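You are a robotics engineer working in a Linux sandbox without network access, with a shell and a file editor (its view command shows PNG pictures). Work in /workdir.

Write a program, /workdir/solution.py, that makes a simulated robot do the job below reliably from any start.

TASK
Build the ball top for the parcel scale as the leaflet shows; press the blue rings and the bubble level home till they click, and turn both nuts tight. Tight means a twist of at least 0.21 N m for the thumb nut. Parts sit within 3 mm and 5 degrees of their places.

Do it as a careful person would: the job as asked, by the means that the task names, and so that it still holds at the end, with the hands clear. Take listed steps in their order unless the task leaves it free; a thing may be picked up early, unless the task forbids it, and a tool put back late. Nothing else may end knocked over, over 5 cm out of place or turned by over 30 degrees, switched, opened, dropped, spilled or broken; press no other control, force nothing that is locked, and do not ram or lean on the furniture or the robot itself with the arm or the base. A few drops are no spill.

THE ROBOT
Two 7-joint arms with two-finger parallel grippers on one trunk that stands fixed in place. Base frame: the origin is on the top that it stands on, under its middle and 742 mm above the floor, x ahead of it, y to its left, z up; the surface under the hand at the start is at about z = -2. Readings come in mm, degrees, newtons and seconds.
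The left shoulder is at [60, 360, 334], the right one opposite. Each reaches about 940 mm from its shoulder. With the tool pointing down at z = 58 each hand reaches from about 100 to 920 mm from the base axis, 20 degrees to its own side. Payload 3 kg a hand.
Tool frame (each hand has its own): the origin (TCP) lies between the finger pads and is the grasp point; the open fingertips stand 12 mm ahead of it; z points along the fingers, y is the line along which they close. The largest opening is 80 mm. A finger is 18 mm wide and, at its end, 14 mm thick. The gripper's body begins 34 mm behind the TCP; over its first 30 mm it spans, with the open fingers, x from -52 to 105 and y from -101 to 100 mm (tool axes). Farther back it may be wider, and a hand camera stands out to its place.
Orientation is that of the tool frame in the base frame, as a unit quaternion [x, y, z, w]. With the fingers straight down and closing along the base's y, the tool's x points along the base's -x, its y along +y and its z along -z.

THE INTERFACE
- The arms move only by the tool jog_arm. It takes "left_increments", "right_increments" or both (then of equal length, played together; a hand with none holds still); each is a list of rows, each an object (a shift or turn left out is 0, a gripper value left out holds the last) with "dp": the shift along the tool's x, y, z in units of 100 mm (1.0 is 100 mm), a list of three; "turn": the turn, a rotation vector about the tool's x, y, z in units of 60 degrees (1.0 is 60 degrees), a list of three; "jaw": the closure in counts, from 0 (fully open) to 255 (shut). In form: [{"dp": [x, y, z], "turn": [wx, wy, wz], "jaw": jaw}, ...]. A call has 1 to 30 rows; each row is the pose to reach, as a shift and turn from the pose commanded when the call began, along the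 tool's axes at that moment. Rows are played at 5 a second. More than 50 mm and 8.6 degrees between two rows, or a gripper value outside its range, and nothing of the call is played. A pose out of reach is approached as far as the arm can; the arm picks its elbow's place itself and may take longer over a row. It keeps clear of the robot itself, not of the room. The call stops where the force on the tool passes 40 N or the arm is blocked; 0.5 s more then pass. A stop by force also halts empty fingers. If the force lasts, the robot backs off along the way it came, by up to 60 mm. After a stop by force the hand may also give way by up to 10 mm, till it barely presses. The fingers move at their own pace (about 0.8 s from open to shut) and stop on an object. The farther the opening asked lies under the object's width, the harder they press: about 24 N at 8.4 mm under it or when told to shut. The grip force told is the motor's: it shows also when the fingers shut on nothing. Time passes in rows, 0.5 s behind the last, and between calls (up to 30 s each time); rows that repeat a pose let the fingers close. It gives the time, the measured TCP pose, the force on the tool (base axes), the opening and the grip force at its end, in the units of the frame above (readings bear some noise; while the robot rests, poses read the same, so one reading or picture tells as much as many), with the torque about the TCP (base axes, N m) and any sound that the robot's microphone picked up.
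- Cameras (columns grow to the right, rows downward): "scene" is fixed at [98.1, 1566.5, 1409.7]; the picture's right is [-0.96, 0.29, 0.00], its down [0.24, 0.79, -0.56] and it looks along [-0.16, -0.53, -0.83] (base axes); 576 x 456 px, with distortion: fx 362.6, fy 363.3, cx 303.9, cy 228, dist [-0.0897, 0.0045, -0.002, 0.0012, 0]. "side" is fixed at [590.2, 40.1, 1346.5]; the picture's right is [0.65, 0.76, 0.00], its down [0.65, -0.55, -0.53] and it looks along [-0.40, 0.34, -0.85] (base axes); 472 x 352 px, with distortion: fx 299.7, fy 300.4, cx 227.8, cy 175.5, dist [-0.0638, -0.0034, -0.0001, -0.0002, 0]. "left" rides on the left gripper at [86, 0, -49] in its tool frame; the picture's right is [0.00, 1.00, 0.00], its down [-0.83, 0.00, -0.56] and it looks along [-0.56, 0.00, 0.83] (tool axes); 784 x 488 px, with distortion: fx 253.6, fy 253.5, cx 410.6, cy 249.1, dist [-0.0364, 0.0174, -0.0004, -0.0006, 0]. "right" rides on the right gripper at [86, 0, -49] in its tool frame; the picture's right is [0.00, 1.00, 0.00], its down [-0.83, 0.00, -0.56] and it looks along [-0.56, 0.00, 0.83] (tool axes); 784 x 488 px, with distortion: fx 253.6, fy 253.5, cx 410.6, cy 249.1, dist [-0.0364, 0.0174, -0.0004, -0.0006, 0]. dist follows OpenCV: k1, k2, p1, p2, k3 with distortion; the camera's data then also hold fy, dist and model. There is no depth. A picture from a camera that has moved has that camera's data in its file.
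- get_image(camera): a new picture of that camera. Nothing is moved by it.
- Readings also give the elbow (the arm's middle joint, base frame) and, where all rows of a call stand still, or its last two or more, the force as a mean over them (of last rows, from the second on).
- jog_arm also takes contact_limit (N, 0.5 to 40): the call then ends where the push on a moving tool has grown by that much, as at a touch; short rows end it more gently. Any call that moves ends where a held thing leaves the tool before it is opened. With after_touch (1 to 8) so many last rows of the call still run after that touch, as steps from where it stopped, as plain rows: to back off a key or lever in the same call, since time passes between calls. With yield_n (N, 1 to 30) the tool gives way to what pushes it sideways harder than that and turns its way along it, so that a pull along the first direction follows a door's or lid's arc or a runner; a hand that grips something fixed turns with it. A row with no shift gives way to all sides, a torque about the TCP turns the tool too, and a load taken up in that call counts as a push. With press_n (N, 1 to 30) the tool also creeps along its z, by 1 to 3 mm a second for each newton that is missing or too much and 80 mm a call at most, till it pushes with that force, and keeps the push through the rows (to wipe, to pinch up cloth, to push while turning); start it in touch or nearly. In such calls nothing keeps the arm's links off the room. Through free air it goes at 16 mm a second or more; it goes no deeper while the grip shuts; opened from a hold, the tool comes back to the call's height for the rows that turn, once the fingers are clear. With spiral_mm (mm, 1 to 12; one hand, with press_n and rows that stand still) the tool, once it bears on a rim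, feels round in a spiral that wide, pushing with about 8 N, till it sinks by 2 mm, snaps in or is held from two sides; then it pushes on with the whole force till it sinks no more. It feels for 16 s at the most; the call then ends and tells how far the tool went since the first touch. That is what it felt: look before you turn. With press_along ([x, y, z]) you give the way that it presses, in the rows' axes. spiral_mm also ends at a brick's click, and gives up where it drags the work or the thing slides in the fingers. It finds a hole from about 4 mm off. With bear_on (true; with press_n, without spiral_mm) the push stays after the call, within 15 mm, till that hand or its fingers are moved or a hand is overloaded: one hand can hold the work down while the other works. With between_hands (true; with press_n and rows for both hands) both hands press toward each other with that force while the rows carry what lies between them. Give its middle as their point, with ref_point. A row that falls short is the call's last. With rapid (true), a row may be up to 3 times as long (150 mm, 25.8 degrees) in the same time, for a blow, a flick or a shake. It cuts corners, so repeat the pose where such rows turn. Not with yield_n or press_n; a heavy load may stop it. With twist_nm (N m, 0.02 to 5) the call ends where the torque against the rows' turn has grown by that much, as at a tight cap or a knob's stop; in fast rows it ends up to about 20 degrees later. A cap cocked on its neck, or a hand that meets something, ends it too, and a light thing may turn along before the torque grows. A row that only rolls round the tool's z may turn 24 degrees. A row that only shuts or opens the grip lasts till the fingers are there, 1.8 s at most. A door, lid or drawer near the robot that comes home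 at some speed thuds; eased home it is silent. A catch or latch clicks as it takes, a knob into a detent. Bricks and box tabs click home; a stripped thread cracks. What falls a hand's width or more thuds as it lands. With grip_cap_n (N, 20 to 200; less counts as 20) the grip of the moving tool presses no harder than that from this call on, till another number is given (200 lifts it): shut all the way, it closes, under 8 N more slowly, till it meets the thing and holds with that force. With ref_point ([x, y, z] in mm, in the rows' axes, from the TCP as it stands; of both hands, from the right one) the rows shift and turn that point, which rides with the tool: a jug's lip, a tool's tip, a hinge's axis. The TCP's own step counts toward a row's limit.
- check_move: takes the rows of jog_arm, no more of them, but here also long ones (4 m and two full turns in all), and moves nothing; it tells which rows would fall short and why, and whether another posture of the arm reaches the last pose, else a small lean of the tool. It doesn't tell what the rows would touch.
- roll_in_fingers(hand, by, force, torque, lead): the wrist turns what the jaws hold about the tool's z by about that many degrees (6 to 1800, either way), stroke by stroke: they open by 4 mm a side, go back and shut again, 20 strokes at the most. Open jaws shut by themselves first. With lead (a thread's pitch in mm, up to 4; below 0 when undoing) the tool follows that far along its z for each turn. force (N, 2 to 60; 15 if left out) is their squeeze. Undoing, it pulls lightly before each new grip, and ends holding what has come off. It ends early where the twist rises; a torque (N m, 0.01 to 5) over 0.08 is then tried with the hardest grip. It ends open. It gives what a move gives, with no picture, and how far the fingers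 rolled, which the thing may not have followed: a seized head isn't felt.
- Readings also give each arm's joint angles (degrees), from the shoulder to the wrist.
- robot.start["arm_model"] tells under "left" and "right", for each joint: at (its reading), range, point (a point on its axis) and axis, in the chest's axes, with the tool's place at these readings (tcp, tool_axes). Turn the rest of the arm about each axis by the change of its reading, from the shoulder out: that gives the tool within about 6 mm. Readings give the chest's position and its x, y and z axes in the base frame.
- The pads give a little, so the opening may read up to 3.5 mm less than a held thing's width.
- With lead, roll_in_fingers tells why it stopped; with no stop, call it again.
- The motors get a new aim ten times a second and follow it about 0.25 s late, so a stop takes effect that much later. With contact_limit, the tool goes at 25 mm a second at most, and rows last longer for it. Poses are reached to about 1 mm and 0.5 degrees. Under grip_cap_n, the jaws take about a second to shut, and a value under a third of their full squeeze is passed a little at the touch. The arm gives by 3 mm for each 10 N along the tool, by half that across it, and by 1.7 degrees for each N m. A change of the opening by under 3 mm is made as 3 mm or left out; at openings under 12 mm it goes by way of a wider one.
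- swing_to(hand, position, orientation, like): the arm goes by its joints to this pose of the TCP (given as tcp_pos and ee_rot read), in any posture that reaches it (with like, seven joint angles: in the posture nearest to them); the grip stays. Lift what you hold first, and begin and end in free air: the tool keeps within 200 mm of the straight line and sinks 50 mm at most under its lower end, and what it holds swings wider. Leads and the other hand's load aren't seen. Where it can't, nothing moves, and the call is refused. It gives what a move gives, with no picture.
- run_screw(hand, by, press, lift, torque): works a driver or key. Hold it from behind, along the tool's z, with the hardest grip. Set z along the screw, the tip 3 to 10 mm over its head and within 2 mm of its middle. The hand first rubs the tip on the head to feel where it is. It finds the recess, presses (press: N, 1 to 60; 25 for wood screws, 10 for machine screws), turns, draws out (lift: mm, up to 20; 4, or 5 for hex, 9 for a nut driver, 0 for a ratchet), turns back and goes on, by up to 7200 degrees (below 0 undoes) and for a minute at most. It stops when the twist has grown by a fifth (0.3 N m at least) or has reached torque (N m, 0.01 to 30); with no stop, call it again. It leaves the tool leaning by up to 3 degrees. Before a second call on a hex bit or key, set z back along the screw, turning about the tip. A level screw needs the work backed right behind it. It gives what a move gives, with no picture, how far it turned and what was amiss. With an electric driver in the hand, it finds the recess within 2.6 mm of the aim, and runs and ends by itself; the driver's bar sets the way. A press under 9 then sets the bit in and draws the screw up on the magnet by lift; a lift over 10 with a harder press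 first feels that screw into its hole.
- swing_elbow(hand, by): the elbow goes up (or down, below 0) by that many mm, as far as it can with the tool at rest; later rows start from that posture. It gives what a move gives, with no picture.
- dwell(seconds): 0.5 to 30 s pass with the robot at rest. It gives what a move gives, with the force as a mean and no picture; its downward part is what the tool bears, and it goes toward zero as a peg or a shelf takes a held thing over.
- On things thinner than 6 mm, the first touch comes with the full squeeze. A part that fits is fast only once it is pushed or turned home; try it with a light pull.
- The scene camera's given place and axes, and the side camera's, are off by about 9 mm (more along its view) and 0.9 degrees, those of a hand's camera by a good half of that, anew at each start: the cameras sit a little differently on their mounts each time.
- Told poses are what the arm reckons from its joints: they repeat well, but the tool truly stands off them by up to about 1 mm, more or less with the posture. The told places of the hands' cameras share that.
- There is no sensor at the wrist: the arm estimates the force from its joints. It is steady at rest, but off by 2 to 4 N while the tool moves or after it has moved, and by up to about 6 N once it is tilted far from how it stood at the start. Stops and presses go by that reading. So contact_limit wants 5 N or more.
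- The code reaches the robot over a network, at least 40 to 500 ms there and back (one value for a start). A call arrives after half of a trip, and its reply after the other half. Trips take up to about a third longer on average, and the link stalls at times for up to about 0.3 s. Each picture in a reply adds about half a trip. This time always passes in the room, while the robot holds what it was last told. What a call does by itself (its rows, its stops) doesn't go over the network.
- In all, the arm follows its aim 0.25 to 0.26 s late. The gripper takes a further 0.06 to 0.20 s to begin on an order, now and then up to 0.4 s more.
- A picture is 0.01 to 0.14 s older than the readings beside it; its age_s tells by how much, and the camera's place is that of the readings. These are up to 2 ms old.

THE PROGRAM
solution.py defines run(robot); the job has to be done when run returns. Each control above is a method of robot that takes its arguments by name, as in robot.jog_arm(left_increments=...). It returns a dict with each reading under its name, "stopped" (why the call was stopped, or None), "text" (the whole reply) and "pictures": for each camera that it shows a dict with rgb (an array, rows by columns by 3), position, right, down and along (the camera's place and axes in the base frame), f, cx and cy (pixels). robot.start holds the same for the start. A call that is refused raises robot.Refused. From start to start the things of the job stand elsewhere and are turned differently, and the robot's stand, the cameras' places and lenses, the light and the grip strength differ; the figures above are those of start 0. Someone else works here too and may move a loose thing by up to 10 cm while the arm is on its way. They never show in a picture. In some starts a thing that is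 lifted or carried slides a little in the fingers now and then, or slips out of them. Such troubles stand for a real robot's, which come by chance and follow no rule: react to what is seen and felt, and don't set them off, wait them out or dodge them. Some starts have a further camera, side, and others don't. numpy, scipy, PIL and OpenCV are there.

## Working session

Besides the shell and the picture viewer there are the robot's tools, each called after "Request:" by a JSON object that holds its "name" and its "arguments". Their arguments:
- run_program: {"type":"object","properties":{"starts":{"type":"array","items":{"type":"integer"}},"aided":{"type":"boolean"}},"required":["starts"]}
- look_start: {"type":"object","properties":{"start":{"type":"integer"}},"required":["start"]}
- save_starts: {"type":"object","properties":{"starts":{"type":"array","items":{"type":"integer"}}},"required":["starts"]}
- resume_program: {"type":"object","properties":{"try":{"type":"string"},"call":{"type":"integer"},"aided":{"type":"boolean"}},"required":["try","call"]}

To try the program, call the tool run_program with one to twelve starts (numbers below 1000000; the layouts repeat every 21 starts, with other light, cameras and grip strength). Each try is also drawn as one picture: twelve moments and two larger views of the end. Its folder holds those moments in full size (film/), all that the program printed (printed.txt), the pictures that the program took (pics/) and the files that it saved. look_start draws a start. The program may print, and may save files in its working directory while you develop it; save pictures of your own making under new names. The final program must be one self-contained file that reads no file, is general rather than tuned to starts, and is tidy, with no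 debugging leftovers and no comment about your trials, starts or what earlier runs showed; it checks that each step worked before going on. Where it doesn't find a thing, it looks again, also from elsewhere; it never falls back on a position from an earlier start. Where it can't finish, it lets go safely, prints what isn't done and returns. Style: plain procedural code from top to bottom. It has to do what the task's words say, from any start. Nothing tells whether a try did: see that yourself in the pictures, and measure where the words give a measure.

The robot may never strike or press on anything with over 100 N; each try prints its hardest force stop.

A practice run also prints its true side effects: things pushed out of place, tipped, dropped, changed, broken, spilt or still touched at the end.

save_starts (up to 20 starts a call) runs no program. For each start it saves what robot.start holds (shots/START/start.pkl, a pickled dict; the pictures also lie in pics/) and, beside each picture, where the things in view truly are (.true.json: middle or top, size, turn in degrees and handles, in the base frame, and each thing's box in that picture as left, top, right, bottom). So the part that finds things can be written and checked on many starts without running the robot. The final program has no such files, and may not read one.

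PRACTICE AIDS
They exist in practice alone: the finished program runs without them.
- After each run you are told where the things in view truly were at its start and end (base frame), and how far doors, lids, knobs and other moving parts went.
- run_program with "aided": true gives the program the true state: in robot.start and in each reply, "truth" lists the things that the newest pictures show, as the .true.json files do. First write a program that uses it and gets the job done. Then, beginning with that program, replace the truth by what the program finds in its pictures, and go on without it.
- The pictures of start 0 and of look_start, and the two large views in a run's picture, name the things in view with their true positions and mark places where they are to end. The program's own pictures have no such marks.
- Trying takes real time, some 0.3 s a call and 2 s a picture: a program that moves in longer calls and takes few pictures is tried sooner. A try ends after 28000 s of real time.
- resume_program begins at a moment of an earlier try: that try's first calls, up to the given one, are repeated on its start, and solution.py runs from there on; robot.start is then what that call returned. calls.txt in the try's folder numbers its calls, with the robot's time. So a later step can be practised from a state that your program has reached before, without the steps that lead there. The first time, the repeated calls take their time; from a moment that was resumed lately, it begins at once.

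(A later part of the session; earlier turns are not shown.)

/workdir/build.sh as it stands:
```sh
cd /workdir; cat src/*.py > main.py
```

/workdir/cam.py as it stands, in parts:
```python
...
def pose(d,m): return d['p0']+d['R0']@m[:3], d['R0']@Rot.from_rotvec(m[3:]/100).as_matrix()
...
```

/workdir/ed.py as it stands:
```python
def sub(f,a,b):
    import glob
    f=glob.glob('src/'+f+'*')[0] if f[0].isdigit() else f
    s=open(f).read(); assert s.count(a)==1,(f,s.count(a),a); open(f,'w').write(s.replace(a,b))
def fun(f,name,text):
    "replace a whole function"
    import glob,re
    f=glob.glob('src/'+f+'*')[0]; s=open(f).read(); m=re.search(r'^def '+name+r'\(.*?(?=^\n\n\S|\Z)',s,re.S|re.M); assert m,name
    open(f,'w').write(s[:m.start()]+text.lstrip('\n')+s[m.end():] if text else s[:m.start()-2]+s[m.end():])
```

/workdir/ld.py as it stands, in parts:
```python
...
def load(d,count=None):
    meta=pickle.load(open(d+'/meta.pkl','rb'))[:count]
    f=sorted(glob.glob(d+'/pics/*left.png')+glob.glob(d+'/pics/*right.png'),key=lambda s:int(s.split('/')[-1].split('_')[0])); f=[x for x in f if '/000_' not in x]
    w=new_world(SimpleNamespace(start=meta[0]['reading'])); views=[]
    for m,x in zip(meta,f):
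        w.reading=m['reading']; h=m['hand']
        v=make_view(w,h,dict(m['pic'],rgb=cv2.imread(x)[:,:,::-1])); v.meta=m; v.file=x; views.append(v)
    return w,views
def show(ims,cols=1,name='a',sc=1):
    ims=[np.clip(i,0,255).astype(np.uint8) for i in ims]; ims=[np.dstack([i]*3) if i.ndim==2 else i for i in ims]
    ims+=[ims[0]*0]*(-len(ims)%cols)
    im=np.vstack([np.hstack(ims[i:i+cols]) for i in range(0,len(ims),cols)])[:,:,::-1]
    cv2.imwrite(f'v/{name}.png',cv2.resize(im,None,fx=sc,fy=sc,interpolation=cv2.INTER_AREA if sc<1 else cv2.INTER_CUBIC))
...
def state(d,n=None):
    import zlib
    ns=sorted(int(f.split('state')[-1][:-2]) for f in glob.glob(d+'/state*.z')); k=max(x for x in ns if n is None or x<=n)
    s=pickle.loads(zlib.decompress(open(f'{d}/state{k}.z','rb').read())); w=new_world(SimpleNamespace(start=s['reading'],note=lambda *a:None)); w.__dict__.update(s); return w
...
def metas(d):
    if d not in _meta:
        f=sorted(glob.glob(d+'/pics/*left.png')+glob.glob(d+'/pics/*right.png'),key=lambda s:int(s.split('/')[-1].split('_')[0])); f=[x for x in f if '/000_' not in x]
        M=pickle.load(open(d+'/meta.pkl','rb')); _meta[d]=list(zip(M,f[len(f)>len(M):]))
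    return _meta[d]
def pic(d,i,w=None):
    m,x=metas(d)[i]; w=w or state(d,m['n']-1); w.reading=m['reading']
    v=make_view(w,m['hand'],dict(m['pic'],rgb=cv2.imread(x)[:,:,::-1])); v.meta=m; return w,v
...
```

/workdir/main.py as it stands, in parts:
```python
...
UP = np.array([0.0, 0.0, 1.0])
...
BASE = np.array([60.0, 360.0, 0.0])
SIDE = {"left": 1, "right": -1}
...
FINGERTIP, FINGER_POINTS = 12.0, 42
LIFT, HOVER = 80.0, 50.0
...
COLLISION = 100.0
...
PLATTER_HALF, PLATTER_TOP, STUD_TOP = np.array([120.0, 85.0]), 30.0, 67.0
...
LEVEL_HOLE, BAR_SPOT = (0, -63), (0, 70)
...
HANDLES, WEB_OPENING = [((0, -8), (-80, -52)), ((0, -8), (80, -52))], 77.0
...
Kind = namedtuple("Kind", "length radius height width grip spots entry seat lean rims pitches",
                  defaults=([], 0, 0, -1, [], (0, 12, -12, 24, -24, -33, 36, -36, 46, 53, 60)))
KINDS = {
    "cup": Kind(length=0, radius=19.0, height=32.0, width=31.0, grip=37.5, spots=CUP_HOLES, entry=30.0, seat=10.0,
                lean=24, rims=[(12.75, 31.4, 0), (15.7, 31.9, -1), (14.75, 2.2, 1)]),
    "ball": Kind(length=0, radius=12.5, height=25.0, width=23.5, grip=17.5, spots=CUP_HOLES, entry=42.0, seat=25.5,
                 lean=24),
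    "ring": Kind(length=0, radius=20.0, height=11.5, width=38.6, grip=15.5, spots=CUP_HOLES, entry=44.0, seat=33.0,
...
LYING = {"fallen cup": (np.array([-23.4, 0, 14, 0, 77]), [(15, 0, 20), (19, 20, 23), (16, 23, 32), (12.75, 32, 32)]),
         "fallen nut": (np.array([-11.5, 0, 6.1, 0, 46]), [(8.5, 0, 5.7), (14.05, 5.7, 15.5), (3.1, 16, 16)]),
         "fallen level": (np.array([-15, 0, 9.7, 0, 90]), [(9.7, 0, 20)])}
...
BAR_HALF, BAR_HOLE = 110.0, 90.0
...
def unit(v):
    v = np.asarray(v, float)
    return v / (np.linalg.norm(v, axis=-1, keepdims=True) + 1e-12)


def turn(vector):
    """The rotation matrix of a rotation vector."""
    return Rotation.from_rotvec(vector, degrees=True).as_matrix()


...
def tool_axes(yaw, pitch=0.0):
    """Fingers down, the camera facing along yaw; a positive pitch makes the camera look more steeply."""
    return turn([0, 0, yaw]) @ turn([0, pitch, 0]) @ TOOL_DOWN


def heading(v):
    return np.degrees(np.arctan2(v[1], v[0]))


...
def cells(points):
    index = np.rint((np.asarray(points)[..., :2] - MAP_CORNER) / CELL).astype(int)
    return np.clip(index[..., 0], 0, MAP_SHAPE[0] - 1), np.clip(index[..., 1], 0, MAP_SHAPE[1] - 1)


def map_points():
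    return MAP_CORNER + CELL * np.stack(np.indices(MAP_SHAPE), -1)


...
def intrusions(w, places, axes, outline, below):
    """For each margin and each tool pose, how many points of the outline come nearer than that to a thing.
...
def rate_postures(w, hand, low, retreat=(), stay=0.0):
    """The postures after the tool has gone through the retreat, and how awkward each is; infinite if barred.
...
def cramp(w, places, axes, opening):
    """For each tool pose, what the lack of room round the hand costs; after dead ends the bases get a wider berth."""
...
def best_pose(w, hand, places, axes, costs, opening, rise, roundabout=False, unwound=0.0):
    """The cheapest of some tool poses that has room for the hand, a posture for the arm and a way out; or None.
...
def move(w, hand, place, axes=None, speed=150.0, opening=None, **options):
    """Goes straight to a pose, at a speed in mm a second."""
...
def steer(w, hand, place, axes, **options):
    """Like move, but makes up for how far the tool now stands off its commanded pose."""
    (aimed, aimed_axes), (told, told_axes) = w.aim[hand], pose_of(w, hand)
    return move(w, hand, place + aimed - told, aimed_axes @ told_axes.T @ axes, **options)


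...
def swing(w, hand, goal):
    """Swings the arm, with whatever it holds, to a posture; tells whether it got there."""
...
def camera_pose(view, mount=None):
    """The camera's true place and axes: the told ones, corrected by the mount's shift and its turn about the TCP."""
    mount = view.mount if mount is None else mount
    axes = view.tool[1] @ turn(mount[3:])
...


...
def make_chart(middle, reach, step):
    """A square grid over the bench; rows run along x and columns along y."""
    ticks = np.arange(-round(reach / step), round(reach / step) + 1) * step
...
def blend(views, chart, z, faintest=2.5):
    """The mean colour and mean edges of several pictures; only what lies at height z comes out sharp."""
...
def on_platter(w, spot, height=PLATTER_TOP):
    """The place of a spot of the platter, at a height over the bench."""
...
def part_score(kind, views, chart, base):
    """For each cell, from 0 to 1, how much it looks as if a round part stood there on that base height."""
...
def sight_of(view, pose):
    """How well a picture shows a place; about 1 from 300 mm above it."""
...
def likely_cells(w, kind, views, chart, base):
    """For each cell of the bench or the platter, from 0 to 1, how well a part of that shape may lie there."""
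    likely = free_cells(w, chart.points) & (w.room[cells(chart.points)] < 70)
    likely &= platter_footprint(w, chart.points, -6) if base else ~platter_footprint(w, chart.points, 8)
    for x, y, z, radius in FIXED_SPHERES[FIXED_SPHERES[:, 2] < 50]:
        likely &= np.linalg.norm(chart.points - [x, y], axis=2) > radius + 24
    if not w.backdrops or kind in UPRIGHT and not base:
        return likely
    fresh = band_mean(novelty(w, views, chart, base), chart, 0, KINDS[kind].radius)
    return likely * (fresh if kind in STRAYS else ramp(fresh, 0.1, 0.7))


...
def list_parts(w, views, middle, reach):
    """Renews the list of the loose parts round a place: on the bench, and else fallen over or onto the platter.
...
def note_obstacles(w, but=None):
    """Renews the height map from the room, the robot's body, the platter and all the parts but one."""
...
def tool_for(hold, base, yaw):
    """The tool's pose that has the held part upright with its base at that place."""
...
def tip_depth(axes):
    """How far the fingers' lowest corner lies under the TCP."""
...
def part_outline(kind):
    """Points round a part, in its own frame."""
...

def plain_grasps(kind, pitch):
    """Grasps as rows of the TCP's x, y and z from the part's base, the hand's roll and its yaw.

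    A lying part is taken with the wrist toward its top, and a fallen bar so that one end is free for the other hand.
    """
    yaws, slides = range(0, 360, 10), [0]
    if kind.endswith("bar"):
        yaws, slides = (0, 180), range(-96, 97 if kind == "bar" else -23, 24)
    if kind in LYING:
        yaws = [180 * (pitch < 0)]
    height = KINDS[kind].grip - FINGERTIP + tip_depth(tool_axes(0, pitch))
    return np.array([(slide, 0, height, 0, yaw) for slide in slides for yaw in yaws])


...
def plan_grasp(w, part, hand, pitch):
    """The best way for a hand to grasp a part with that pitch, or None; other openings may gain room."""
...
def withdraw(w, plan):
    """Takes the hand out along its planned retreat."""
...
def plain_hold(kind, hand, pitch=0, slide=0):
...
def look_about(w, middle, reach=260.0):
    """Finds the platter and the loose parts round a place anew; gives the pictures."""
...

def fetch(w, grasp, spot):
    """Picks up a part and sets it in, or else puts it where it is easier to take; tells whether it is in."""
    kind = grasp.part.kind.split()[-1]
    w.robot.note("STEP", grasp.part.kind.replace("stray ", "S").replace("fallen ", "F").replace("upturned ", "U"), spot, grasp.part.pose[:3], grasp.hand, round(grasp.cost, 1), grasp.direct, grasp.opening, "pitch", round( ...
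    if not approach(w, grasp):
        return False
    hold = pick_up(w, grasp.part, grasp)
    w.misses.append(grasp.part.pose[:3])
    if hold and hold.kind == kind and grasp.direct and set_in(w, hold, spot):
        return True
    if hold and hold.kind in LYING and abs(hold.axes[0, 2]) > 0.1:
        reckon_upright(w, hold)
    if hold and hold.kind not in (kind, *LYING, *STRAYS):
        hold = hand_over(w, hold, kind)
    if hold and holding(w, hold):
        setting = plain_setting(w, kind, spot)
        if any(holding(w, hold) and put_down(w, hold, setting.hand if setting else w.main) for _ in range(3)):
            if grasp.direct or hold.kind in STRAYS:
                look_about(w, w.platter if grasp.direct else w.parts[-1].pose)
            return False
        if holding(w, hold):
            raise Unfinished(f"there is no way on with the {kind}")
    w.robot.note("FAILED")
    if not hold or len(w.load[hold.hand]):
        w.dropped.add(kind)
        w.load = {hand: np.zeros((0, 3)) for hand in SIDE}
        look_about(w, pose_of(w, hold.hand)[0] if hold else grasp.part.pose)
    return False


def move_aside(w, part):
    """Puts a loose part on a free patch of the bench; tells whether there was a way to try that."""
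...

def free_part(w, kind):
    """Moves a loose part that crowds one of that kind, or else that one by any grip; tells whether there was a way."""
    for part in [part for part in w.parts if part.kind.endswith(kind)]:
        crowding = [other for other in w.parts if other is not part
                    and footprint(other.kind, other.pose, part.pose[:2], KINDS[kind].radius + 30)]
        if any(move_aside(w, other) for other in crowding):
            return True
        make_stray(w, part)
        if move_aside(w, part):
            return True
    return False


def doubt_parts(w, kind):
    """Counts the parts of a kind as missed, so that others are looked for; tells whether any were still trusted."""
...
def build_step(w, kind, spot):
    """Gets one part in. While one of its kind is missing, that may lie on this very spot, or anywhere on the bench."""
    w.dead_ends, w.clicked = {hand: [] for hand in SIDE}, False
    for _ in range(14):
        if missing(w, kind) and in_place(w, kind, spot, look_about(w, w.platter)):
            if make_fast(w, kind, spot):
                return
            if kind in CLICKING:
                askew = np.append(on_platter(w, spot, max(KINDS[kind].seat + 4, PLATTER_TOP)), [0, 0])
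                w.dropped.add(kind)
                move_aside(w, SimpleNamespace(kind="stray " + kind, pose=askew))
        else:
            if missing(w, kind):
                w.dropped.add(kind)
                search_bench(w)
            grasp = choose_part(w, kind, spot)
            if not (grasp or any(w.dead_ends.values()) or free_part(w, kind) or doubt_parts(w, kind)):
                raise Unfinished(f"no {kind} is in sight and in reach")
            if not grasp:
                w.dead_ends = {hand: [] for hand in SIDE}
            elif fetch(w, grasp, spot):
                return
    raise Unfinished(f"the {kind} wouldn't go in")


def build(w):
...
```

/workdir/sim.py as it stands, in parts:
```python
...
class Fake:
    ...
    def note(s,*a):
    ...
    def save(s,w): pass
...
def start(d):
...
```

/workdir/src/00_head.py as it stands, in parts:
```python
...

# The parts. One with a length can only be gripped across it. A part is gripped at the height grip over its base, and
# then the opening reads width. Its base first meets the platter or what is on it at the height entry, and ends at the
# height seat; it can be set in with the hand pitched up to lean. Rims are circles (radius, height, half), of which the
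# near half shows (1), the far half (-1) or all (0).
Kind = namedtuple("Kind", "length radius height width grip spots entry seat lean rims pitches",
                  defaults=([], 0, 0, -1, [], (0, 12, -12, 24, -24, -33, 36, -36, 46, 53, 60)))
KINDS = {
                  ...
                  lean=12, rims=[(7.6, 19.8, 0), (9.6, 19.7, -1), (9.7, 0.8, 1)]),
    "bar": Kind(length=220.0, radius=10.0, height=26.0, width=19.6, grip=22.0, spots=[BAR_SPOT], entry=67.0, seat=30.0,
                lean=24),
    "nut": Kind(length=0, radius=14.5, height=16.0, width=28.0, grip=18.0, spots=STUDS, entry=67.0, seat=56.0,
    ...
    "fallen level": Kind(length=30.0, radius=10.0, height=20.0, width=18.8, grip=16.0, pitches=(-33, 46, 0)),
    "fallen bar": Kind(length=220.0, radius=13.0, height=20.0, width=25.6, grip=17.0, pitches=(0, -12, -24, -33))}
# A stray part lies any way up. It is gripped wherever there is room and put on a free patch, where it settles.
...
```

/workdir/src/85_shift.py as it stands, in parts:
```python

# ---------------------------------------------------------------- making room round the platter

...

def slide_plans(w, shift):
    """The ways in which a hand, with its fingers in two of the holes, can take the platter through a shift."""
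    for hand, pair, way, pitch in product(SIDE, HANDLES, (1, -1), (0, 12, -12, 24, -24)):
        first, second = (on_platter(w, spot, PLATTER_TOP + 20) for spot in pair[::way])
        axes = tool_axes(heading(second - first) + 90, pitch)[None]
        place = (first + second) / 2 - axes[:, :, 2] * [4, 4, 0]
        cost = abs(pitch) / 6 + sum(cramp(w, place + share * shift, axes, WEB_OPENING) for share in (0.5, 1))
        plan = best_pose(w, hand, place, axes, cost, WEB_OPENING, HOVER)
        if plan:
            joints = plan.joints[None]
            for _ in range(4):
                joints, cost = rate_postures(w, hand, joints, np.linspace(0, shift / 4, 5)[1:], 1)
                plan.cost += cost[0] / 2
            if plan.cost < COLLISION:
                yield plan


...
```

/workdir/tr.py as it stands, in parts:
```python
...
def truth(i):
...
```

Request:
{"name": "save_starts", "arguments": {"starts": [1068,1069,1070,1071,1072,1073,1074,1075,1076,1077,1078,1079,1080,1081,1082,1083,1084,1085,1086,1087]}}

```text
shots/1068: start.pkl, pics/000_scene.true.json, pics/000_right.true.json, pics/000_left.true.json, pics/000_side.true.json
shots/1069: start.pkl, pics/000_scene.true.json, pics/000_right.true.json, pics/000_left.true.json, pics/000_side.true.json
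shots/1070: start.pkl, pics/000_scene.true.json, pics/000_right.true.json, pics/000_left.true.json, pics/000_side.true.json
shots/1071: start.pkl, pics/000_scene.true.json, pics/000_right.true.json, pics/000_left.true.json, pics/000_side.true.json
shots/1072: start.pkl, pics/000_scene.true.json, pics/000_right.true.json, pics/000_left.true.json, pics/000_side.true.json
shots/1073: start.pkl, pics/000_scene.true.json, pics/000_right.true.json, pics/000_left.true.json, pics/000_side.true.json
shots/1074: start.pkl, pics/000_scene.true.json, pics/000_right.true.json, pics/000_left.true.json, pics/000_side.true.json
shots/1075: start.pkl, pics/000_scene.true.json, pics/000_right.true.json, pics/000_left.true.json, pics/000_side.true.json
shots/1076: start.pkl, pics/000_scene.true.json, pics/000_right.true.json, pics/000_left.true.json, pics/000_side.true.json
shots/1077: start.pkl, pics/000_scene.true.json, pics/000_right.true.json, pics/000_left.true.json, pics/000_side.true.json
shots/1078: start.pkl, pics/000_scene.true.json, pics/000_right.true.json, pics/000_left.true.json, pics/000_side.true.json
shots/1079: start.pkl, pics/000_scene.true.json, pics/000_right.true.json, pics/000_left.true.json, pics/000_side.true.json
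shots/1080: start.pkl, pics/000_scene.true.json, pics/000_right.true.json, pics/000_left.true.json, pics/000_side.true.json
shots/1081: start.pkl, pics/000_scene.true.json, pics/000_right.true.json, pics/000_left.true.json, pics/000_side.true.json
shots/1082: start.pkl, pics/000_scene.true.json, pics/000_right.true.json, pics/000_left.true.json, pics/000_side.true.json
shots/1083: start.pkl, pics/000_scene.true.json, pics/000_right.true.json, pics/000_left.true.json, pics/000_side.true.json
shots/1084: start.pkl, pics/000_scene.true.json, pics/000_right.true.json, pics/000_left.true.json, pics/000_side.true.json
shots/1085: start.pkl, pics/000_scene.true.json, pics/000_right.true.json, pics/000_left.true.json, pics/000_side.true.json
shots/1086: start.pkl, pics/000_scene.true.json, pics/000_right.true.json, pics/000_left.true.json, pics/000_side.true.json
shots/1087: start.pkl, pics/000_scene.true.json, pics/000_right.true.json, pics/000_left.true.json, pics/000_side.true.json
```

Request:
{"name": "save_starts", "arguments": {"starts": [1088,1089,1090,1091,1092,1093,1094,1095,1096,1097,1098,1099,1100,1101,1102,1103,1104,1105,1106,1107]}}

```text
shots/1088: start.pkl, pics/000_scene.true.json, pics/000_right.true.json, pics/000_left.true.json, pics/000_side.true.json
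shots/1089: start.pkl, pics/000_scene.true.json, pics/000_right.true.json, pics/000_left.true.json, pics/000_side.true.json
shots/1090: start.pkl, pics/000_scene.true.json, pics/000_right.true.json, pics/000_left.true.json, pics/000_side.true.json
shots/1091: start.pkl, pics/000_scene.true.json, pics/000_right.true.json, pics/000_left.true.json, pics/000_side.true.json
shots/1092: start.pkl, pics/000_scene.true.json, pics/000_right.true.json, pics/000_left.true.json, pics/000_side.true.json
shots/1093: start.pkl, pics/000_scene.true.json, pics/000_right.true.json, pics/000_left.true.json, pics/000_side.true.json
shots/1094: start.pkl, pics/000_scene.true.json, pics/000_right.true.json, pics/000_left.true.json, pics/000_side.true.json
shots/1095: start.pkl, pics/000_scene.true.json, pics/000_right.true.json, pics/000_left.true.json, pics/000_side.true.json
shots/1096: start.pkl, pics/000_scene.true.json, pics/000_right.true.json, pics/000_left.true.json, pics/000_side.true.json
shots/1097: start.pkl, pics/000_scene.true.json, pics/000_right.true.json, pics/000_left.true.json, pics/000_side.true.json
shots/1098: start.pkl, pics/000_scene.true.json, pics/000_right.true.json, pics/000_left.true.json, pics/000_side.true.json
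shots/1099: start.pkl, pics/000_scene.true.json, pics/000_right.true.json, pics/000_left.true.json, pics/000_side.true.json
shots/1100: start.pkl, pics/000_scene.true.json, pics/000_right.true.json, pics/000_left.true.json, pics/000_side.true.json
shots/1101: start.pkl, pics/000_scene.true.json, pics/000_right.true.json, pics/000_left.true.json, pics/000_side.true.json
shots/1102: start.pkl, pics/000_scene.true.json, pics/000_right.true.json, pics/000_left.true.json, pics/000_side.true.json
shots/1103: start.pkl, pics/000_scene.true.json, pics/000_right.true.json, pics/000_left.true.json, pics/000_side.true.json
shots/1104: start.pkl, pics/000_scene.true.json, pics/000_right.true.json, pics/000_left.true.json, pics/000_side.true.json
shots/1105: start.pkl, pics/000_scene.true.json, pics/000_right.true.json, pics/000_left.true.json, pics/000_side.true.json
shots/1106: start.pkl, pics/000_scene.true.json, pics/000_right.true.json, pics/000_left.true.json, pics/000_side.true.json
shots/1107: start.pkl, pics/000_scene.true.json, pics/000_right.true.json, pics/000_left.true.json, pics/000_side.true.json
```

```bash
cd /workdir && cat > stands.py <<'E'
"""stands.py: the distinct stands of each layout among the saved starts, with the hardest places"""
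from tr import *
import numpy as np, os, collections, pickle, zlib
G=collections.defaultdict(list)
for s in sorted(map(int,os.listdir('shots'))):
    t=truth(s); p=[x for x in t if 'platter' in x['name']]
    if not p: print('no platter',s); continue
    G[(s%21,tuple(p[0]['centre'][:2]))].append((s,t))
ran=collections.defaultdict(list)
for d in glob.glob('runs/0*_start*'):
    f=sorted(glob.glob(d+'/state*.z'),key=lambda f:int(f.split('state')[-1][:-2]))
    if f and int(d[5:8])>=29:
        try: ran[int(d.split('start')[1])%21].append((pickle.loads(zlib.decompress(open(f[0],'rb').read()))['platter'][:2],d[5:8]))
        except Exception: pass
for (l,c),v in sorted(G.items()):
    T={(x['name'],tuple(x['centre'])):x for s,t in v for x in t if x['name'].split()[-1] in('cup','ball','ring','level','nut','bar')}
    r=sorted((round(min(np.hypot(x['centre'][0]-60,abs(x['centre'][1])-360),9999)),x['name'].split()[-1]) for x in T.values())
    m=min((round(np.hypot(*x['centre'][:2])),x['name'].split()[-1]) for x in T.values())
    done=sorted({n for p,n in ran[l] if np.hypot(*(p-c))<8})
    print(l,[int(k) for k in c],len(v),v[-1][0],'n',len(T),'near',*[f'{k}{d}' for d,k in r if d<135],'| mast',f'{m[1]}{m[0]}' if m[0]<110 else '','| far',*[f'{k}{d}' for d,k in r if d>800],'| ran',*done[-1:])
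E
python stands.py
```

```text
0 [405, 483] 4 1071 n 45 near | mast  | far | ran 044
0 [451, 678] 5 1092 n 47 near | mast  | far | ran 049
1 [381, 424] 1 1072 n 15 near ring95 | mast  | far | ran 053
1 [404, 522] 3 1030 n 41 near | mast  | far | ran 050
1 [405, 521] 1 22 n 15 near | mast  | far | ran 050
1 [450, 716] 2 1093 n 20 near | mast  | far bar838 | ran
2 [468, 410] 2 23 n 20 near | mast  | far | ran 050
2 [574, 580] 1 1010 n 15 near | mast  | far cup810 bar819 | ran
2 [628, 664] 1 1052 n 15 near | mast  | far cup811 bar904 cup906 | ran 053
2 [681, 749] 3 1094 n 39 near | mast  | far cup802 cup802 cup802 ball820 ball820 ball884 ball884 ball885 cup903 cup903 cup904 bar991 bar991 bar991 cup1000 cup1000 cup1000 | ran
3 [287, 132] 7 1095 n 73 near | mast  | far | ran 053
4 [374, 302] 7 1096 n 95 near | mast  | far | ran 050
5 [271, 380] 9 1097 n 116 near | mast  | far | ran 044
6 [462, 488] 5 1098 n 55 near | mast  | far | ran 040
6 [462, 489] 2 132 n 30 near | mast  | far | ran 040
6 [613, 747] 5 1056 n 60 near | mast  | far ball827 ball827 ball827 ball827 ring850 ring850 ring850 ring850 cup867 cup867 cup867 cup867 cup872 cup872 cup872 cup872 cup877 cup877 cup877 cup877 cup927 cup927 cup927 cup927 cup982 cup982 cup982 cup982 bar1041 bar1041 bar1041 bar1041 | ran 032
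7 [316, 138] 7 1099 n 70 near cup133 cup133 cup133 cup133 cup133 | mast  | far | ran 051
8 [229, 52] 1 8 n 15 near cup131 | mast  | far | ran
8 [284, 96] 6 1100 n 80 near | mast  | far | ran 049
9 [244, 140] 3 1101 n 45 near cup110 cup110 cup110 | mast ring87 | far | ran 044
9 [512, 485] 5 1080 n 73 near | mast  | far cup846 cup846 cup846 cup846 cup846 | ran 049
10 [331, 309] 6 1102 n 73 near | mast  | far | ran 051
11 [489, 490] 5 1103 n 52 near | mast  | far | ran 050
11 [1165, -34] 1 1019 n 15 near | mast  | far ring858 ball903 ring904 ring971 ring1018 ball1024 ball1064 cup1103 cup1131 ball1200 cup1220 cup1353 bar1357 ball1397 cup1397 | ran
12 [392, 577] 5 1083 n 60 near | mast  | far | ran 052
12 [410, 675] 1 33 n 15 near | mast  | far | ran 040
12 [411, 675] 1 1104 n 15 near | mast  | far | ran 040
13 [343, 33] 6 1105 n 75 near | mast  | far | ran 052
14 [338, 203] 6 1106 n 84 near | mast  | far | ran 052
15 [491, 444] 6 1107 n 84 near | mast  | far | ran 052
16 [329, 298] 5 1087 n 69 near | mast  | far | ran 052
17 [334, 94] 5 1088 n 67 near | mast  | far | ran 052
18 [351, 279] 5 1089 n 75 near | mast  | far | ran 053
19 [335, 47] 4 1090 n 42 near | mast  | far | ran 030
19 [344, 97] 1 1048 n 15 near | mast ball105 | far | ran 053
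20 [345, 304] 6 1091 n 63 near | mast  | far | ran 053
```

```bash
cd /workdir; cat ld.py; cat sim.py | head -60; python - <<'E'
import pickle
for s in (0,1019):
    d=pickle.load(open(f'shots/{s}/start.pkl','rb'))
    print(s,d['left_tcp_pos'],d['right_tcp_pos'],d['chest position'],str(d['arm_model']['left'])[:200])
E
python - <<'E'
from PIL import Image
a=Image.open('/workdir/runs/053_start148/film.png').crop((0,600,1280,1000)); b=Image.open('/workdir/runs/053_start149/film.png').crop((0,600,1280,1000))
im=Image.new('RGB',(1280,800)); im.paste(a,(0,0)); im.paste(b,(0,400)); im.save('/workdir/v/a.png')
E
```

```text
"""dev: load a run's views"""
import pickle,glob,cv2,numpy as np,time,sys
from main import *
from tr import truth
import main
_s=pickle.load(open('/workdir/shots/0/start.pkl','rb')); _b={h:told_bracket(SimpleNamespace(reading=_s),h) for h in SIDE}; _tb=main.told_bracket
main.told_bracket=lambda w,h: _tb(w,h) if h in (w.reading.get('pictures') or {}) else _b[h]
np.set_printoptions(precision=2,suppress=True,linewidth=170)
def load(d,count=None):
    meta=pickle.load(open(d+'/meta.pkl','rb'))[:count]
    f=sorted(glob.glob(d+'/pics/*left.png')+glob.glob(d+'/pics/*right.png'),key=lambda s:int(s.split('/')[-1].split('_')[0])); f=[x for x in f if '/000_' not in x]
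    w=new_world(SimpleNamespace(start=meta[0]['reading'])); views=[]
    for m,x in zip(meta,f):
        w.reading=m['reading']; h=m['hand']
        v=make_view(w,h,dict(m['pic'],rgb=cv2.imread(x)[:,:,::-1])); v.meta=m; v.file=x; views.append(v)
    return w,views
def show(ims,cols=1,name='a',sc=1):
    ims=[np.clip(i,0,255).astype(np.uint8) for i in ims]; ims=[np.dstack([i]*3) if i.ndim==2 else i for i in ims]
    ims+=[ims[0]*0]*(-len(ims)%cols)
    im=np.vstack([np.hstack(ims[i:i+cols]) for i in range(0,len(ims),cols)])[:,:,::-1]
    cv2.imwrite(f'v/{name}.png',cv2.resize(im,None,fx=sc,fy=sc,interpolation=cv2.INTER_AREA if sc<1 else cv2.INTER_CUBIC))
def ready(d):
    w,V=load(d)
    for v in V:
        w.platter=spot_platter(w,v)
        if w.platter is not None: break
    w.platter=fit_platter(w,V,w.platter,(20,20,20,20,.001),calibrate=True)[0]; w.bench=w.platter[2]-30
    return w,V
def hcol(H): return cv2.applyColorMap(np.clip(np.sqrt(np.maximum(H,0))*13,0,255).astype(np.uint8),cv2.COLORMAP_TURBO)[...,::-1]*(H>0)[...,None]
def roomim(w,H=None,step=2,u=(-300,520),v=750):
    H=w.room if H is None else H
    U,Vv=np.meshgrid(np.arange(u[1],u[0],-step),np.arange(v,-v,-step),indexing='ij')
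    P=w.platter[:2]+np.stack([U,Vv],-1)@turn([0,0,w.ahead])[:2,:2].T
    im=hcol(H)
    if 0:
        L=np.zeros(MAP_SHAPE,bool); L[cells(w.dbg[1])]=1; im[L&(H<=0)]=70
    return np.ascontiguousarray(im[cells(P)])
def world(d,fresh=False):
    "the state after the survey, cached"
    import os
    w,V=load(d,34); n=[i for i,v in enumerate(V) if camera_pose(v)[0][2]<300]; V=V[:n[0]] if n else V; w.reading=V[-1].meta["reading"]
    hi=[v for v in V if camera_pose(v)[0][2]>450]; low=[v for v in V if camera_pose(v)[0][2]<=450]; f=d+'/world.pkl'
    if os.path.exists(f) and not fresh:
        s=pickle.load(open(f,'rb')); w.mount['left'][:]=s.pop('m'); w.__dict__.update(s)
        for v in V: mask_robot(v); v.clear=clear_sight(w,v,w.tall,50)
    else:
        measure_mount(V[:1])
        for v in V:
            w.platter=spot_platter(w,v)
            if w.platter is not None: break
        w.ahead=(w.platter[3]+60)%90-60; w.main='left'
        w.platter=fit_platter(w,hi,w.platter,(20,20,20,20,.001),calibrate=True)[0]; print(d,'high',w.platter,w.mount['left'])
        measure_room(w,V); print('    all',w.platter,w.mount['left'],'tall',w.tall.max())
        pickle.dump(dict(m=w.mount['left'],**{k:getattr(w,k) for k in 'platter ahead main bench room tall wall'.split()}),open(f,'wb'))
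    return w,low,hi
def state(d,n=None):
    import zlib
    ns=sorted(int(f.split('state')[-1][:-2]) for f in glob.glob(d+'/state*.z')); k=max(x for x in ns if n is None or x<=n)
    s=pickle.loads(zlib.decompress(open(f'{d}/state{k}.z','rb').read())); w=new_world(SimpleNamespace(start=s['reading'],note=lambda *a:None)); w.__dict__.update(s); return w
_meta={}
def metas(d):
    if d not in _meta:
        f=sorted(glob.glob(d+'/pics/*left.png')+glob.glob(d+'/pics/*right.png'),key=lambda s:int(s.split('/')[-1].split('_')[0])); f=[x for x in f if '/000_' not in x]
        M=pickle.load(open(d+'/meta.pkl','rb')); _meta[d]=list(zip(M,f[len(f)>len(M):]))
    return _meta[d]
def pic(d,i,w=None):
    m,x=metas(d)[i]; w=w or state(d,m['n']-1); w.reading=m['reading']
    v=make_view(w,m['hand'],dict(m['pic'],rgb=cv2.imread(x)[:,:,::-1])); v.meta=m; return w,v
def overlay(v,pts,sc=1,col=(255,0,0),im=None):
    if im is None: im=cv2.resize(np.clip(np.float32(v.rgb)*(.6+.4*v.clear[...,None]),0,255).astype(np.uint8),None,fx=sc,fy=sc,interpolation=cv2.INTER_CUBIC)
    for p in (project(v,pts)+.5)*sc-.5:
        if abs(p).max()<1e4: cv2.circle(im,tuple(np.rint(p*16).astype(int)),16,col,-1,cv2.LINE_AA,4)
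    return im
def events(d):
    "(picture index, kind, spot, following note) for the pictures of the steps"
    L=open(d+'/log.txt').read().split('\n'); kind=None
    for i,l in enumerate(L):
        if l.startswith('STEP'): kind=l.split()[1]; spot=eval(l[l.index('('):l.index(')')+1])
        if ' pic ' in l and kind: yield int(l.split()[2]),kind,spot,(L[i+1].split()+[''])[0]
"""dev: kinematic dry run of all the planning on a surveyed room"""
from ld import *
import main,os
class Fake:
    class Refused(Exception): pass
    def __init__(s,w): s.w=w; s.out=[]; s.width=66
    def note(s,*a):
        if a[0]=='STEP': s.out.append(f"{a[1]}{a[3][:2].round().astype(int)}{a[4][0]} c{a[5]:.0f}"+(f" p{a[9]}" if a[9] else '')+' RELAY'*(not a[6])+f' o{a[7]:.0f} {a[10]} r{a[12][0]}{a[12][1]} {a[13].astype(int)}' if a[5]>9 else a[1][0])
        elif a[0][0]!=' ': s.out.append(' '.join(map(str,a)))
    def save(s,w): pass
    def at(s,h,q,**k):
        o,f=link_frames(h,q); return {**s.w.reading,h+'_joint angles':q,h+'_tcp_pos':o[0,6],h+'_ee_rot':Rotation.from_matrix(f[0,6]).as_quat(),'stopped':None,'text':'','heard':'snap',**k}
    def swing_to(s,hand,like,**k): return s.at(hand,np.array(like))
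    def jog_arm(s,**k):
        h='left' if 'left_increments' in k else 'right'; q=joints_of(s.w,h); p,a=s.w.aim[h]; op=s.w.reading[h+'_opening']; ok=[True]
        for r in k[h+'_increments']:
            if 'dp' in r: q,ok=solve_joints(h,q,p+a@np.array(r['dp'])*100,a@turn(np.array(r['turn'])*60),8); q=q[0]
            if 'jaw' in r: op=max(80*(1-r['jaw']/255),s.width if r['jaw']==255 else 0)
        if not ok[0]: s.note('SHORT',q.round())
        return s.at(h,q,**{h+'_opening':op})
def seen(w,part,view): w.robot.width=KINDS[part.kind].width; return part.pose
main.take_picture=lambda w,h:None; main.spot_again=seen; main.see_held=lambda *a:None; main.track_platter=lambda *a:0; main.in_place=lambda *a:True; main.search_bench=main.look_about=lambda *a:[]
def tight(w,hold): r=sum(roll_room(w,hold.hand)); q=joints_of(w,hold.hand); r<250 and w.robot.note('roll',r,q.round(),arm_gap(w,hold.hand,q,joints_of(w,OTHER[hold.hand]),JOG_MARGIN)); return True
main.tighten=tight
sp=main.slide_platter
def slide2(w,s): w.robot.width=66; sp(w,s)
main.slide_platter=slide2
sw=main.swing
def swing2(w,h,g):
    r=sw(w,h,g)
    if not r: w.robot.note('NOWAY',h,joints_of(w,h).round(),g.round())
    return r
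main.swing=swing2
def start(d):
    f=d+'/stock.pkl'
    if not os.path.exists(f): pickle.dump(SimpleNamespace(**{k:v for k,v in vars(start0(d)).items() if k not in('robot','hand_maps','arm_map')}),open(f,'wb'))
    w=pickle.load(open(f,'rb')); w.reserved=np.zeros(MAP_SHAPE,bool); w.robot=Fake(w); note_obstacles(w); return w
def start0(d):
    w,V,hi=world(d); main.survey=lambda w:V; w.robot=Fake(w); take_stock(w); w.aim={h:pose_of(w,h) for h in SIDE}; w.mount['right'][:]=1; w.reading.update(stopped=None,text=''); return w
if __name__=='__main__':
  for d in sys.argv[1:]:
    w=start(d); t=time.time()
    try: build(w); r='OK'
    except Unfinished as e: r=f'UNFINISHED {e} {[(p.kind,p.pose[:2].round()) for p in w.parts if p.kind in str(e)]}'
    print(d[5:],f'{time.time()-t:.0f}s',', '.join(w.robot.out),r,flush=True)
0 [68.1, 779.8, 353.2] [547.7, 80.3, 268.9] [-0.0, 0.1, 334.1] {'at': [-86.8, -23.25, -1.89, 139.61, -0.88, 63.6, -88.14], 'range': [[-164.0, 164.0], [-99.0, 99.0], [-164.0, 164.0], [6.0, 174.0], [-164.0, 164.0], [-33.0, 179.0], [-209.0, 119.0]], 'point': [[60.0,
1019 [533.6, 298.5, 271.3] [608.2, -237.9, 250.0] [0.0, 0.1, 334.0] {'at': [6.51, -7.52, 0.95, 136.89, -0.01, 50.58, 7.24], 'range': [[-164.0, 164.0], [-99.0, 99.0], [-164.0, 164.0], [6.0, 174.0], [-164.0, 164.0], [-33.0, 179.0], [-209.0, 119.0]], 'point': [[60.0, 360
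```

View /workdir/v/a.png

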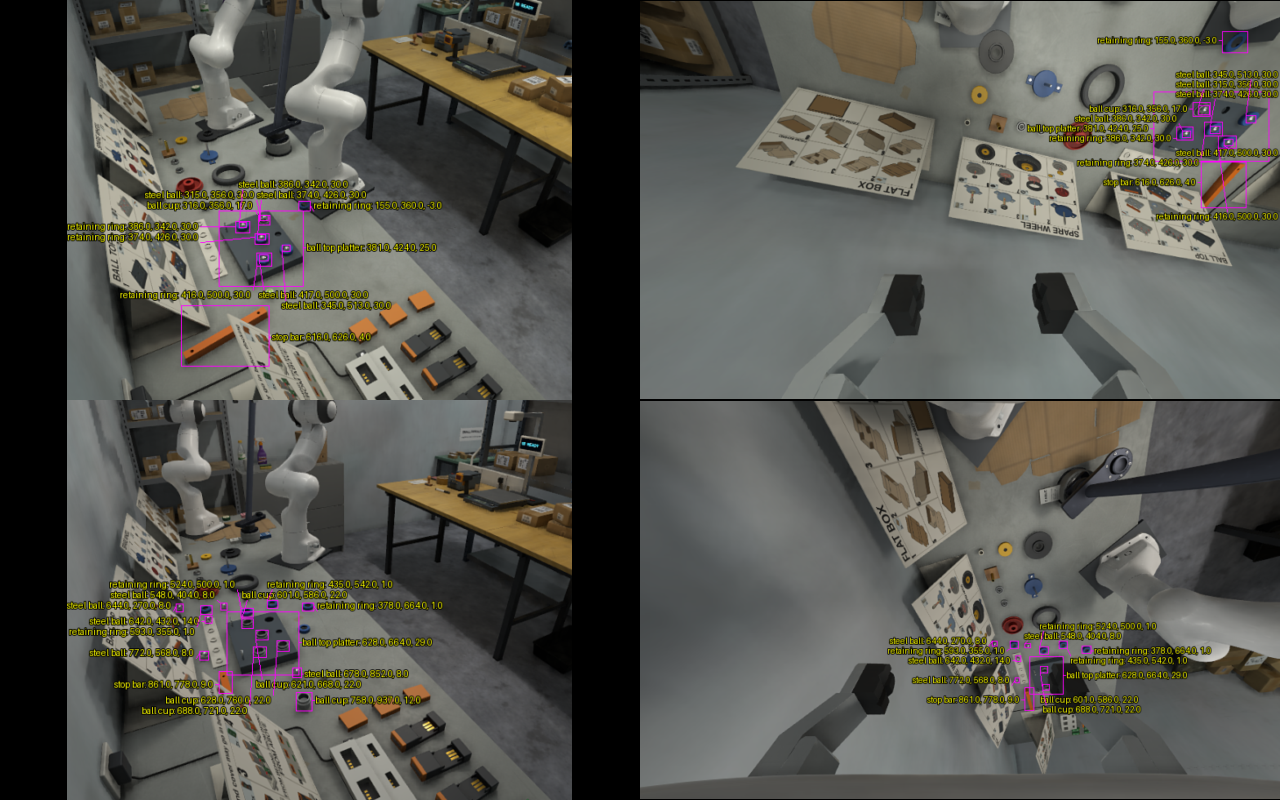

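```bash
cd /workdir; python - <<'E'
from ed import *
sub('60','axis=2) > radius + 24','axis=2) > max(radius + 14, 64)')
E
sh build.sh; cat > t96.py <<'E'
from ld import *
for d in sys.argv[1:]:
    d='runs/'+d; n=min(int(f.split('state')[-1][:-2]) for f in glob.glob(d+'/state*.z')); w=state(d,n)
    print(d,[(p.kind,*p.pose[:2].round().astype(int).tolist(),int(np.hypot(*(p.pose[:2]-[60,360])))) for p in w.parts])
    V=[v for v in (pic(d,i,w)[1] for i,(m,_) in enumerate(metas(d)) if m['n']<=n) if camera_pose(v)[0][2]<450]
    w.parts=[]; w.backdrops={}; list_parts(w,V,w.platter,540)
    print([(*p.pose[:2].round().astype(int).tolist(),round(float(p.score),2)) for p in w.parts if p.kind=='ring'])
    if '148' in d:
        P=np.array([155,360,w.bench,0,0]); print([round(float(sight_of(v,P)),2) for v in V])
        c=make_chart(P,90,.5); show([blend(V,c,w.bench+z)[0] for z in (0,11.5)],2)
        c=make_chart(P,40,1.25); print(part_score('ring',V,c,w.bench).max())
E
python t96.py 053_start148 053_start149
```

```text
runs/053_start148 [('bar', 615, 625, 615), ('ring', 172, 200, 195), ('ring', 260, 165, 279), ('ring', 330, 230, 300), ('ring', 256, 266, 217), ('level', 463, 592, 464), ('nut', 314, 139, 336), ('nut', 414, 141, 416), ('cup', 337, 687, 428), ('cup', 185, 581, 254), ('cup', 269, 691, 391), ('cup', 567, 552, 542), ('cup', 236, 395, 179), ('ball', 405, 636, 441), ('ball', 492, 95, 506), ('ball', 260, 464, 225), ('ball', 406, 196, 383), ('ball', 488, 147, 477)]
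[(172, 200, 1.16), (260, 165, 1.15), (330, 230, 1.14), (256, 266, 1.13), (154, 360, 1.03)]
[0.42, 0.57, 0.81, 0.58, 0.4, 0.19, 0.11, 0.05, 0.0, 0.0, 0.0, 0.0, 0.0, 0.0, 0.0, 0.0, 0.11, 0.08, 0.05, 0.04]
0.8193836
runs/053_start149 [('bar', 860, 778, 903), ('ring', 378, 664, 439), ('ring', 524, 500, 484), ('ring', 435, 542, 416), ('ring', 496, 736, 575), ('ring', 593, 355, 532), ('level', 650, 923, 815), ('nut', 454, 426, 399), ('nut', 687, 315, 628), ('cup', 429, 771, 552), ('cup', 490, 872, 668), ('cup', 732, 814, 810), ('cup', 757, 936, 904), ('cup', 560, 854, 703), ('ball', 642, 431, 586), ('ball', 548, 404, 489), ('ball', 774, 567, 743), ('ball', 646, 276, 592), ('ball', 678, 851, 789)]
[(378, 664, 1.14), (524, 500, 1.13), (435, 542, 1.13), (496, 736, 1.11), (593, 355, 1.1)]
```

View /workdir/v/a.png

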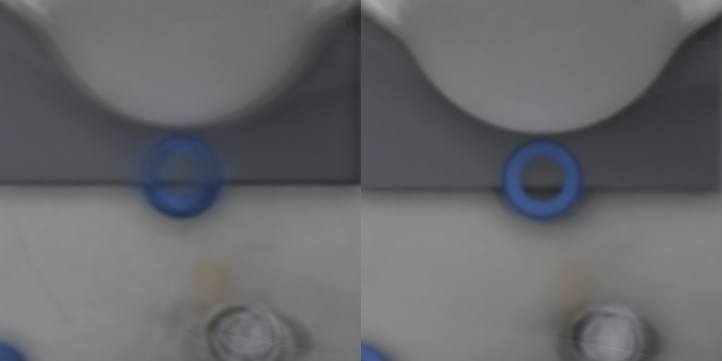

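```bash
cd /workdir && python - <<'E'
from ed import *
sub('00','''Kind = namedtuple("Kind", "length radius height width grip spots entry seat lean rims pitches",
                  defaults=([], 0, 0, -1, [], (0, 12, -12, 24, -24, -33, 36, -36, 46, 53, 60)))''',
'''Kind = namedtuple("Kind", "length radius height width grip spots entry seat lean rims pitches slides",
                  defaults=([], 0, 0, -1, [], (0, 12, -12, 24, -24, -33, 36, -36, 46, 53, 60), [0]))''')
sub('00','''# The parts. One with a length can only be gripped across it. A part is gripped at the height grip over its base, and
# then the opening reads width. Its base first meets the platter or what is on it at the height entry, and ends at the
# height seat; it can be set in with the hand pitched up to lean. Rims are circles (radius, height, half), of which the
# near half shows (1), the far half (-1) or all (0).''',
'''# The parts. One with a length is gripped across it, at one of the slides from its middle. A part is gripped at the
# height grip over its base, and then the opening reads width. Its base first meets the platter or what is on it at the
# height entry, and ends at the height seat; it can be set in with the hand pitched up to lean. Rims are circles
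# (radius, height, half), of which the near half shows (1), the far half (-1) or all (0).''')
sub('00','''seat=30.0,
                lean=24),''','''seat=30.0,
                lean=24, slides=range(-96, 97, 24)),''')
sub('00','''grip=17.0, pitches=(0, -12, -24, -33))}''','''grip=17.0, pitches=(0, -12, -24, -33),
                       slides=range(-96, -23, 24)),
    "rake bar": Kind(length=220.0, radius=10.0, height=26.0, width=19.6, grip=22.0, pitches=(0, -24, -33),
                     slides=[-100])}''')
fun('70','plain_grasps','''
def plain_grasps(kind, pitch):
    """Grasps as rows of the TCP's x, y and z from the part's base, the hand's roll and its yaw.

    A lying part is taken with the wrist toward its top.
    """
    yaws = [180 * (pitch < 0)] if kind in LYING else range(0, 360, 180 if KINDS[kind].length else 10)
    height = KINDS[kind].grip - FINGERTIP + tip_depth(tool_axes(0, pitch))
    return np.array([(slide, 0, height, 0, yaw) for slide in KINDS[kind].slides for yaw in yaws])
''')
sub('85','# ---------------------------------------------------------------- making room round the platter','# ---------------------------------------------------------------- shifting things into reach')
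fun('85','slide_plans','''
def travel_cost(w, plan, shift):
    """How awkward it is for the arm to take the tool through a shift from a plan's pose; infinite if barred."""
    joints, total = plan.joints[None], 0
    for _ in range(4):
        joints, cost = rate_postures(w, plan.hand, joints, np.linspace(0, shift / 4, 5)[1:], 1)
        total += cost[0] / 2
    return total


def slide_plans(w, shift):
    """The ways in which a hand, with its fingers in two of the holes, can take the platter through a shift."""
    for hand, pair, way, pitch in product(SIDE, HANDLES, (1, -1), (0, 12, -12, 24, -24)):
        first, second = (on_platter(w, spot, PLATTER_TOP + 20) for spot in pair[::way])
        axes = tool_axes(heading(second - first) + 90, pitch)[None]
        place = (first + second) / 2 - axes[:, :, 2] * [4, 4, 0]
        cost = abs(pitch) / 6 + sum(cramp(w, place + share * shift, axes, WEB_OPENING) for share in (0.5, 1))
        plan = best_pose(w, hand, place, axes, cost, WEB_OPENING, HOVER)
        if plan:
            plan.cost += travel_cost(w, plan, shift)
            if plan.cost < COLLISION:
                yield plan
''')
open('src/85_shift.py','a').write('''

def remoteness(places):
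    """By how much each place lies too near a shoulder, or too far from both, for an easy grasp."""
    radii = np.hypot(places[..., 0] - BASE[0], np.abs(places[..., 1]) - BASE[1])
    return np.maximum(2 * (160 - radii), radii - 810).clip(0)


def plan_raking(w, hold, part):
    """How the held bar can best push a part toward easy reach, with its free end or a flank beside that; or None."""
    tools, shifts, radius = [], [], KINDS[part.kind].radius
    for way, side, length in product(range(0, 360, 5), (0, 1, -1), (50, 90, 130, 170)):
        ahead, along = (turn([0, 0, way + angle])[:, 0] for angle in (0, 90 * side))
        base = part.pose[:3] + 3.5 * UP - (radius + 22) * ahead - (BAR_HALF - 10 - 15 * abs(side)) * along
        tools.append(tool_for(hold, base, heading(along)))
        shifts.append(length * ahead)
    (places, axes), shifts = map(np.array, zip(*tools)), np.array(shifts)
    ends = part.pose[:3] + shifts - 12 * unit(shifts)
    gains = remoteness(part.pose) - remoteness(ends)
    costs = np.where(gains > 10, (gains.max() - gains) / 5, np.inf)
    costs += 20 * (w.hand_maps[-1][cells(ends)] > 3)
    outline = hold.offset + part_outline("bar") @ hold.axes.T
    for share in np.linspace(0, 1, 7):
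        costs += cramp(w, places + share * shifts, axes, hold.width) / 4
        costs += COLLISION * intrusions(w, places + share * shifts, axes, outline, 0)[0]
    for _ in range(8):
        plan = best_pose(w, hold.hand, places, axes, costs, hold.width, LIFT, roundabout=True)
        if not plan:
            break
        plan.shift, costs[plan.index] = shifts[plan.index], np.inf
        if travel_cost(w, plan, plan.shift) < COLLISION:
            return plan
    return None


def rake(w, hold, part):
    """Pushes a part over the bench with the held bar."""
    note_obstacles(w, but=part)
    plan = plan_raking(w, hold, part)
    note_obstacles(w)
    w.robot.note("RAKE", plan and (plan.place, plan.shift, plan.cost, plan.out))
    if plan and swing(w, hold.hand, plan.joints):
        corners = plan.place + plan.lift * UP, plan.place, plan.place + plan.shift
        if all(steer(w, hold.hand, corner, plan.axes, speed=16, contact_limit=10) for corner in corners):
            part.pose[:3] += plan.shift - 12 * unit(plan.shift)
            move(w, hold.hand, plan.place, speed=40)
        withdraw(w, plan)
        note_obstacles(w)
''')
sub('90','''def fetch(w, grasp, spot):
    """Picks up a part and sets it in, or else puts it where it is easier to take; tells whether it is in."""''',
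'''def fetch(w, grasp, spot, remote=None):
    """Picks up a part and sets it in, or else puts it where it is easier to take; tells whether it is in.

    The bar may be fetched just to push a remote part with.
    """''')
sub('90','''    if hold and hold.kind in LYING and abs''','''    if hold and remote:
        rake(w, hold, remote)
    if hold and hold.kind in LYING and abs''')
sub('90','''def free_part(w, kind):''','''def rake_in(w, kind):
    """Takes the bar by its end and pushes a part of that kind toward easy reach; tells whether there was a way."""
    bars = [part for part in w.parts if part.kind == "bar" != kind]
    remote = [part for part in w.parts if part.kind.endswith(kind) and remoteness(part.pose) > 20]
    for bar, part, pitch, hand in product(bars, remote, KINDS["rake bar"].pitches, SIDE):
        note_obstacles(w, but=part)
        if plan_raking(w, plain_hold("bar", hand, pitch, *KINDS["rake bar"].slides), part):
            note_obstacles(w, but=bar)
            grasp = plan_grasp(w, SimpleNamespace(kind="rake bar", pose=bar.pose), hand, pitch)
            note_obstacles(w)
            if not grasp:
                return move_aside(w, bar)
            grasp.part, grasp.direct = bar, False
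            fetch(w, grasp, BAR_SPOT, part)
            look_about(w, part.pose)
            return True
    note_obstacles(w)
    return False


def free_part(w, kind):''')
sub('90','''            if not (grasp or any(w.dead_ends.values()) or free_part(w, kind) or doubt_parts(w, kind)):
                raise''','''            if not (grasp or any(w.dead_ends.values()) or rake_in(w, kind) or free_part(w, kind)
                    or doubt_parts(w, kind)):
                raise''')
E
sh build.sh; cat > sim2.py <<'E'
"""sim2.py RUN [state n] [dx,dy]: dry run from a saved state"""
from sim import *
def st(d,n=None,shift=None):
    d='runs/'+d; n0=min(int(f.split('state')[-1][:-2]) for f in glob.glob(d+'/state*.z')); w=state(d,n or n0); w.robot=Fake(w); w.mount['right'][:]=1
    if '148' in d and '053' in d: w.parts.append(SimpleNamespace(kind='ring',pose=np.array([154.5,360,w.bench,0,0]),score=1)); w.room[np.linalg.norm(map_points()-[155,360],axis=2)<28]=0
    if shift is not None:
        k=np.rint(np.array(shift)/3).astype(int); s=3.*k
        for q in [w.platter]+[p.pose for p in w.parts]: q[:2]+=s
        w.room,w.tall=(cv2.warpAffine(a,np.float32([[1,0,k[1]],[0,1,k[0]]]),a.shape[::-1],borderMode=cv2.BORDER_REPLICATE) for a in (w.room,w.tall)); w.wall=w.wall[0],w.wall[1]+w.wall[0]@s; w.front+=w.wall[0]@s
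    note_obstacles(w); return w
if __name__=='__main__':
    a=sys.argv[1:]+[None,None]; w=st(a[0],a[1] and int(a[1]),a[2] and eval(a[2])); t=time.time()
    try: build(w); r='OK'
    except Unfinished as e: r=f'UNFINISHED {e} {[(p.kind,p.pose[:2].round()) for p in w.parts if p.kind.split()[-1] in str(e)]}'
    print(f'{time.time()-t:.0f}s',', '.join(w.robot.out),r,flush=True)
E
(python sim2.py 053_start148 > s1.txt 2>&1 &  python sim2.py 053_start149 > s2.txt 2>&1; wait); tail -5 s1.txt s2.txt
```

```text
tail: option used in invalid context -- 5
```

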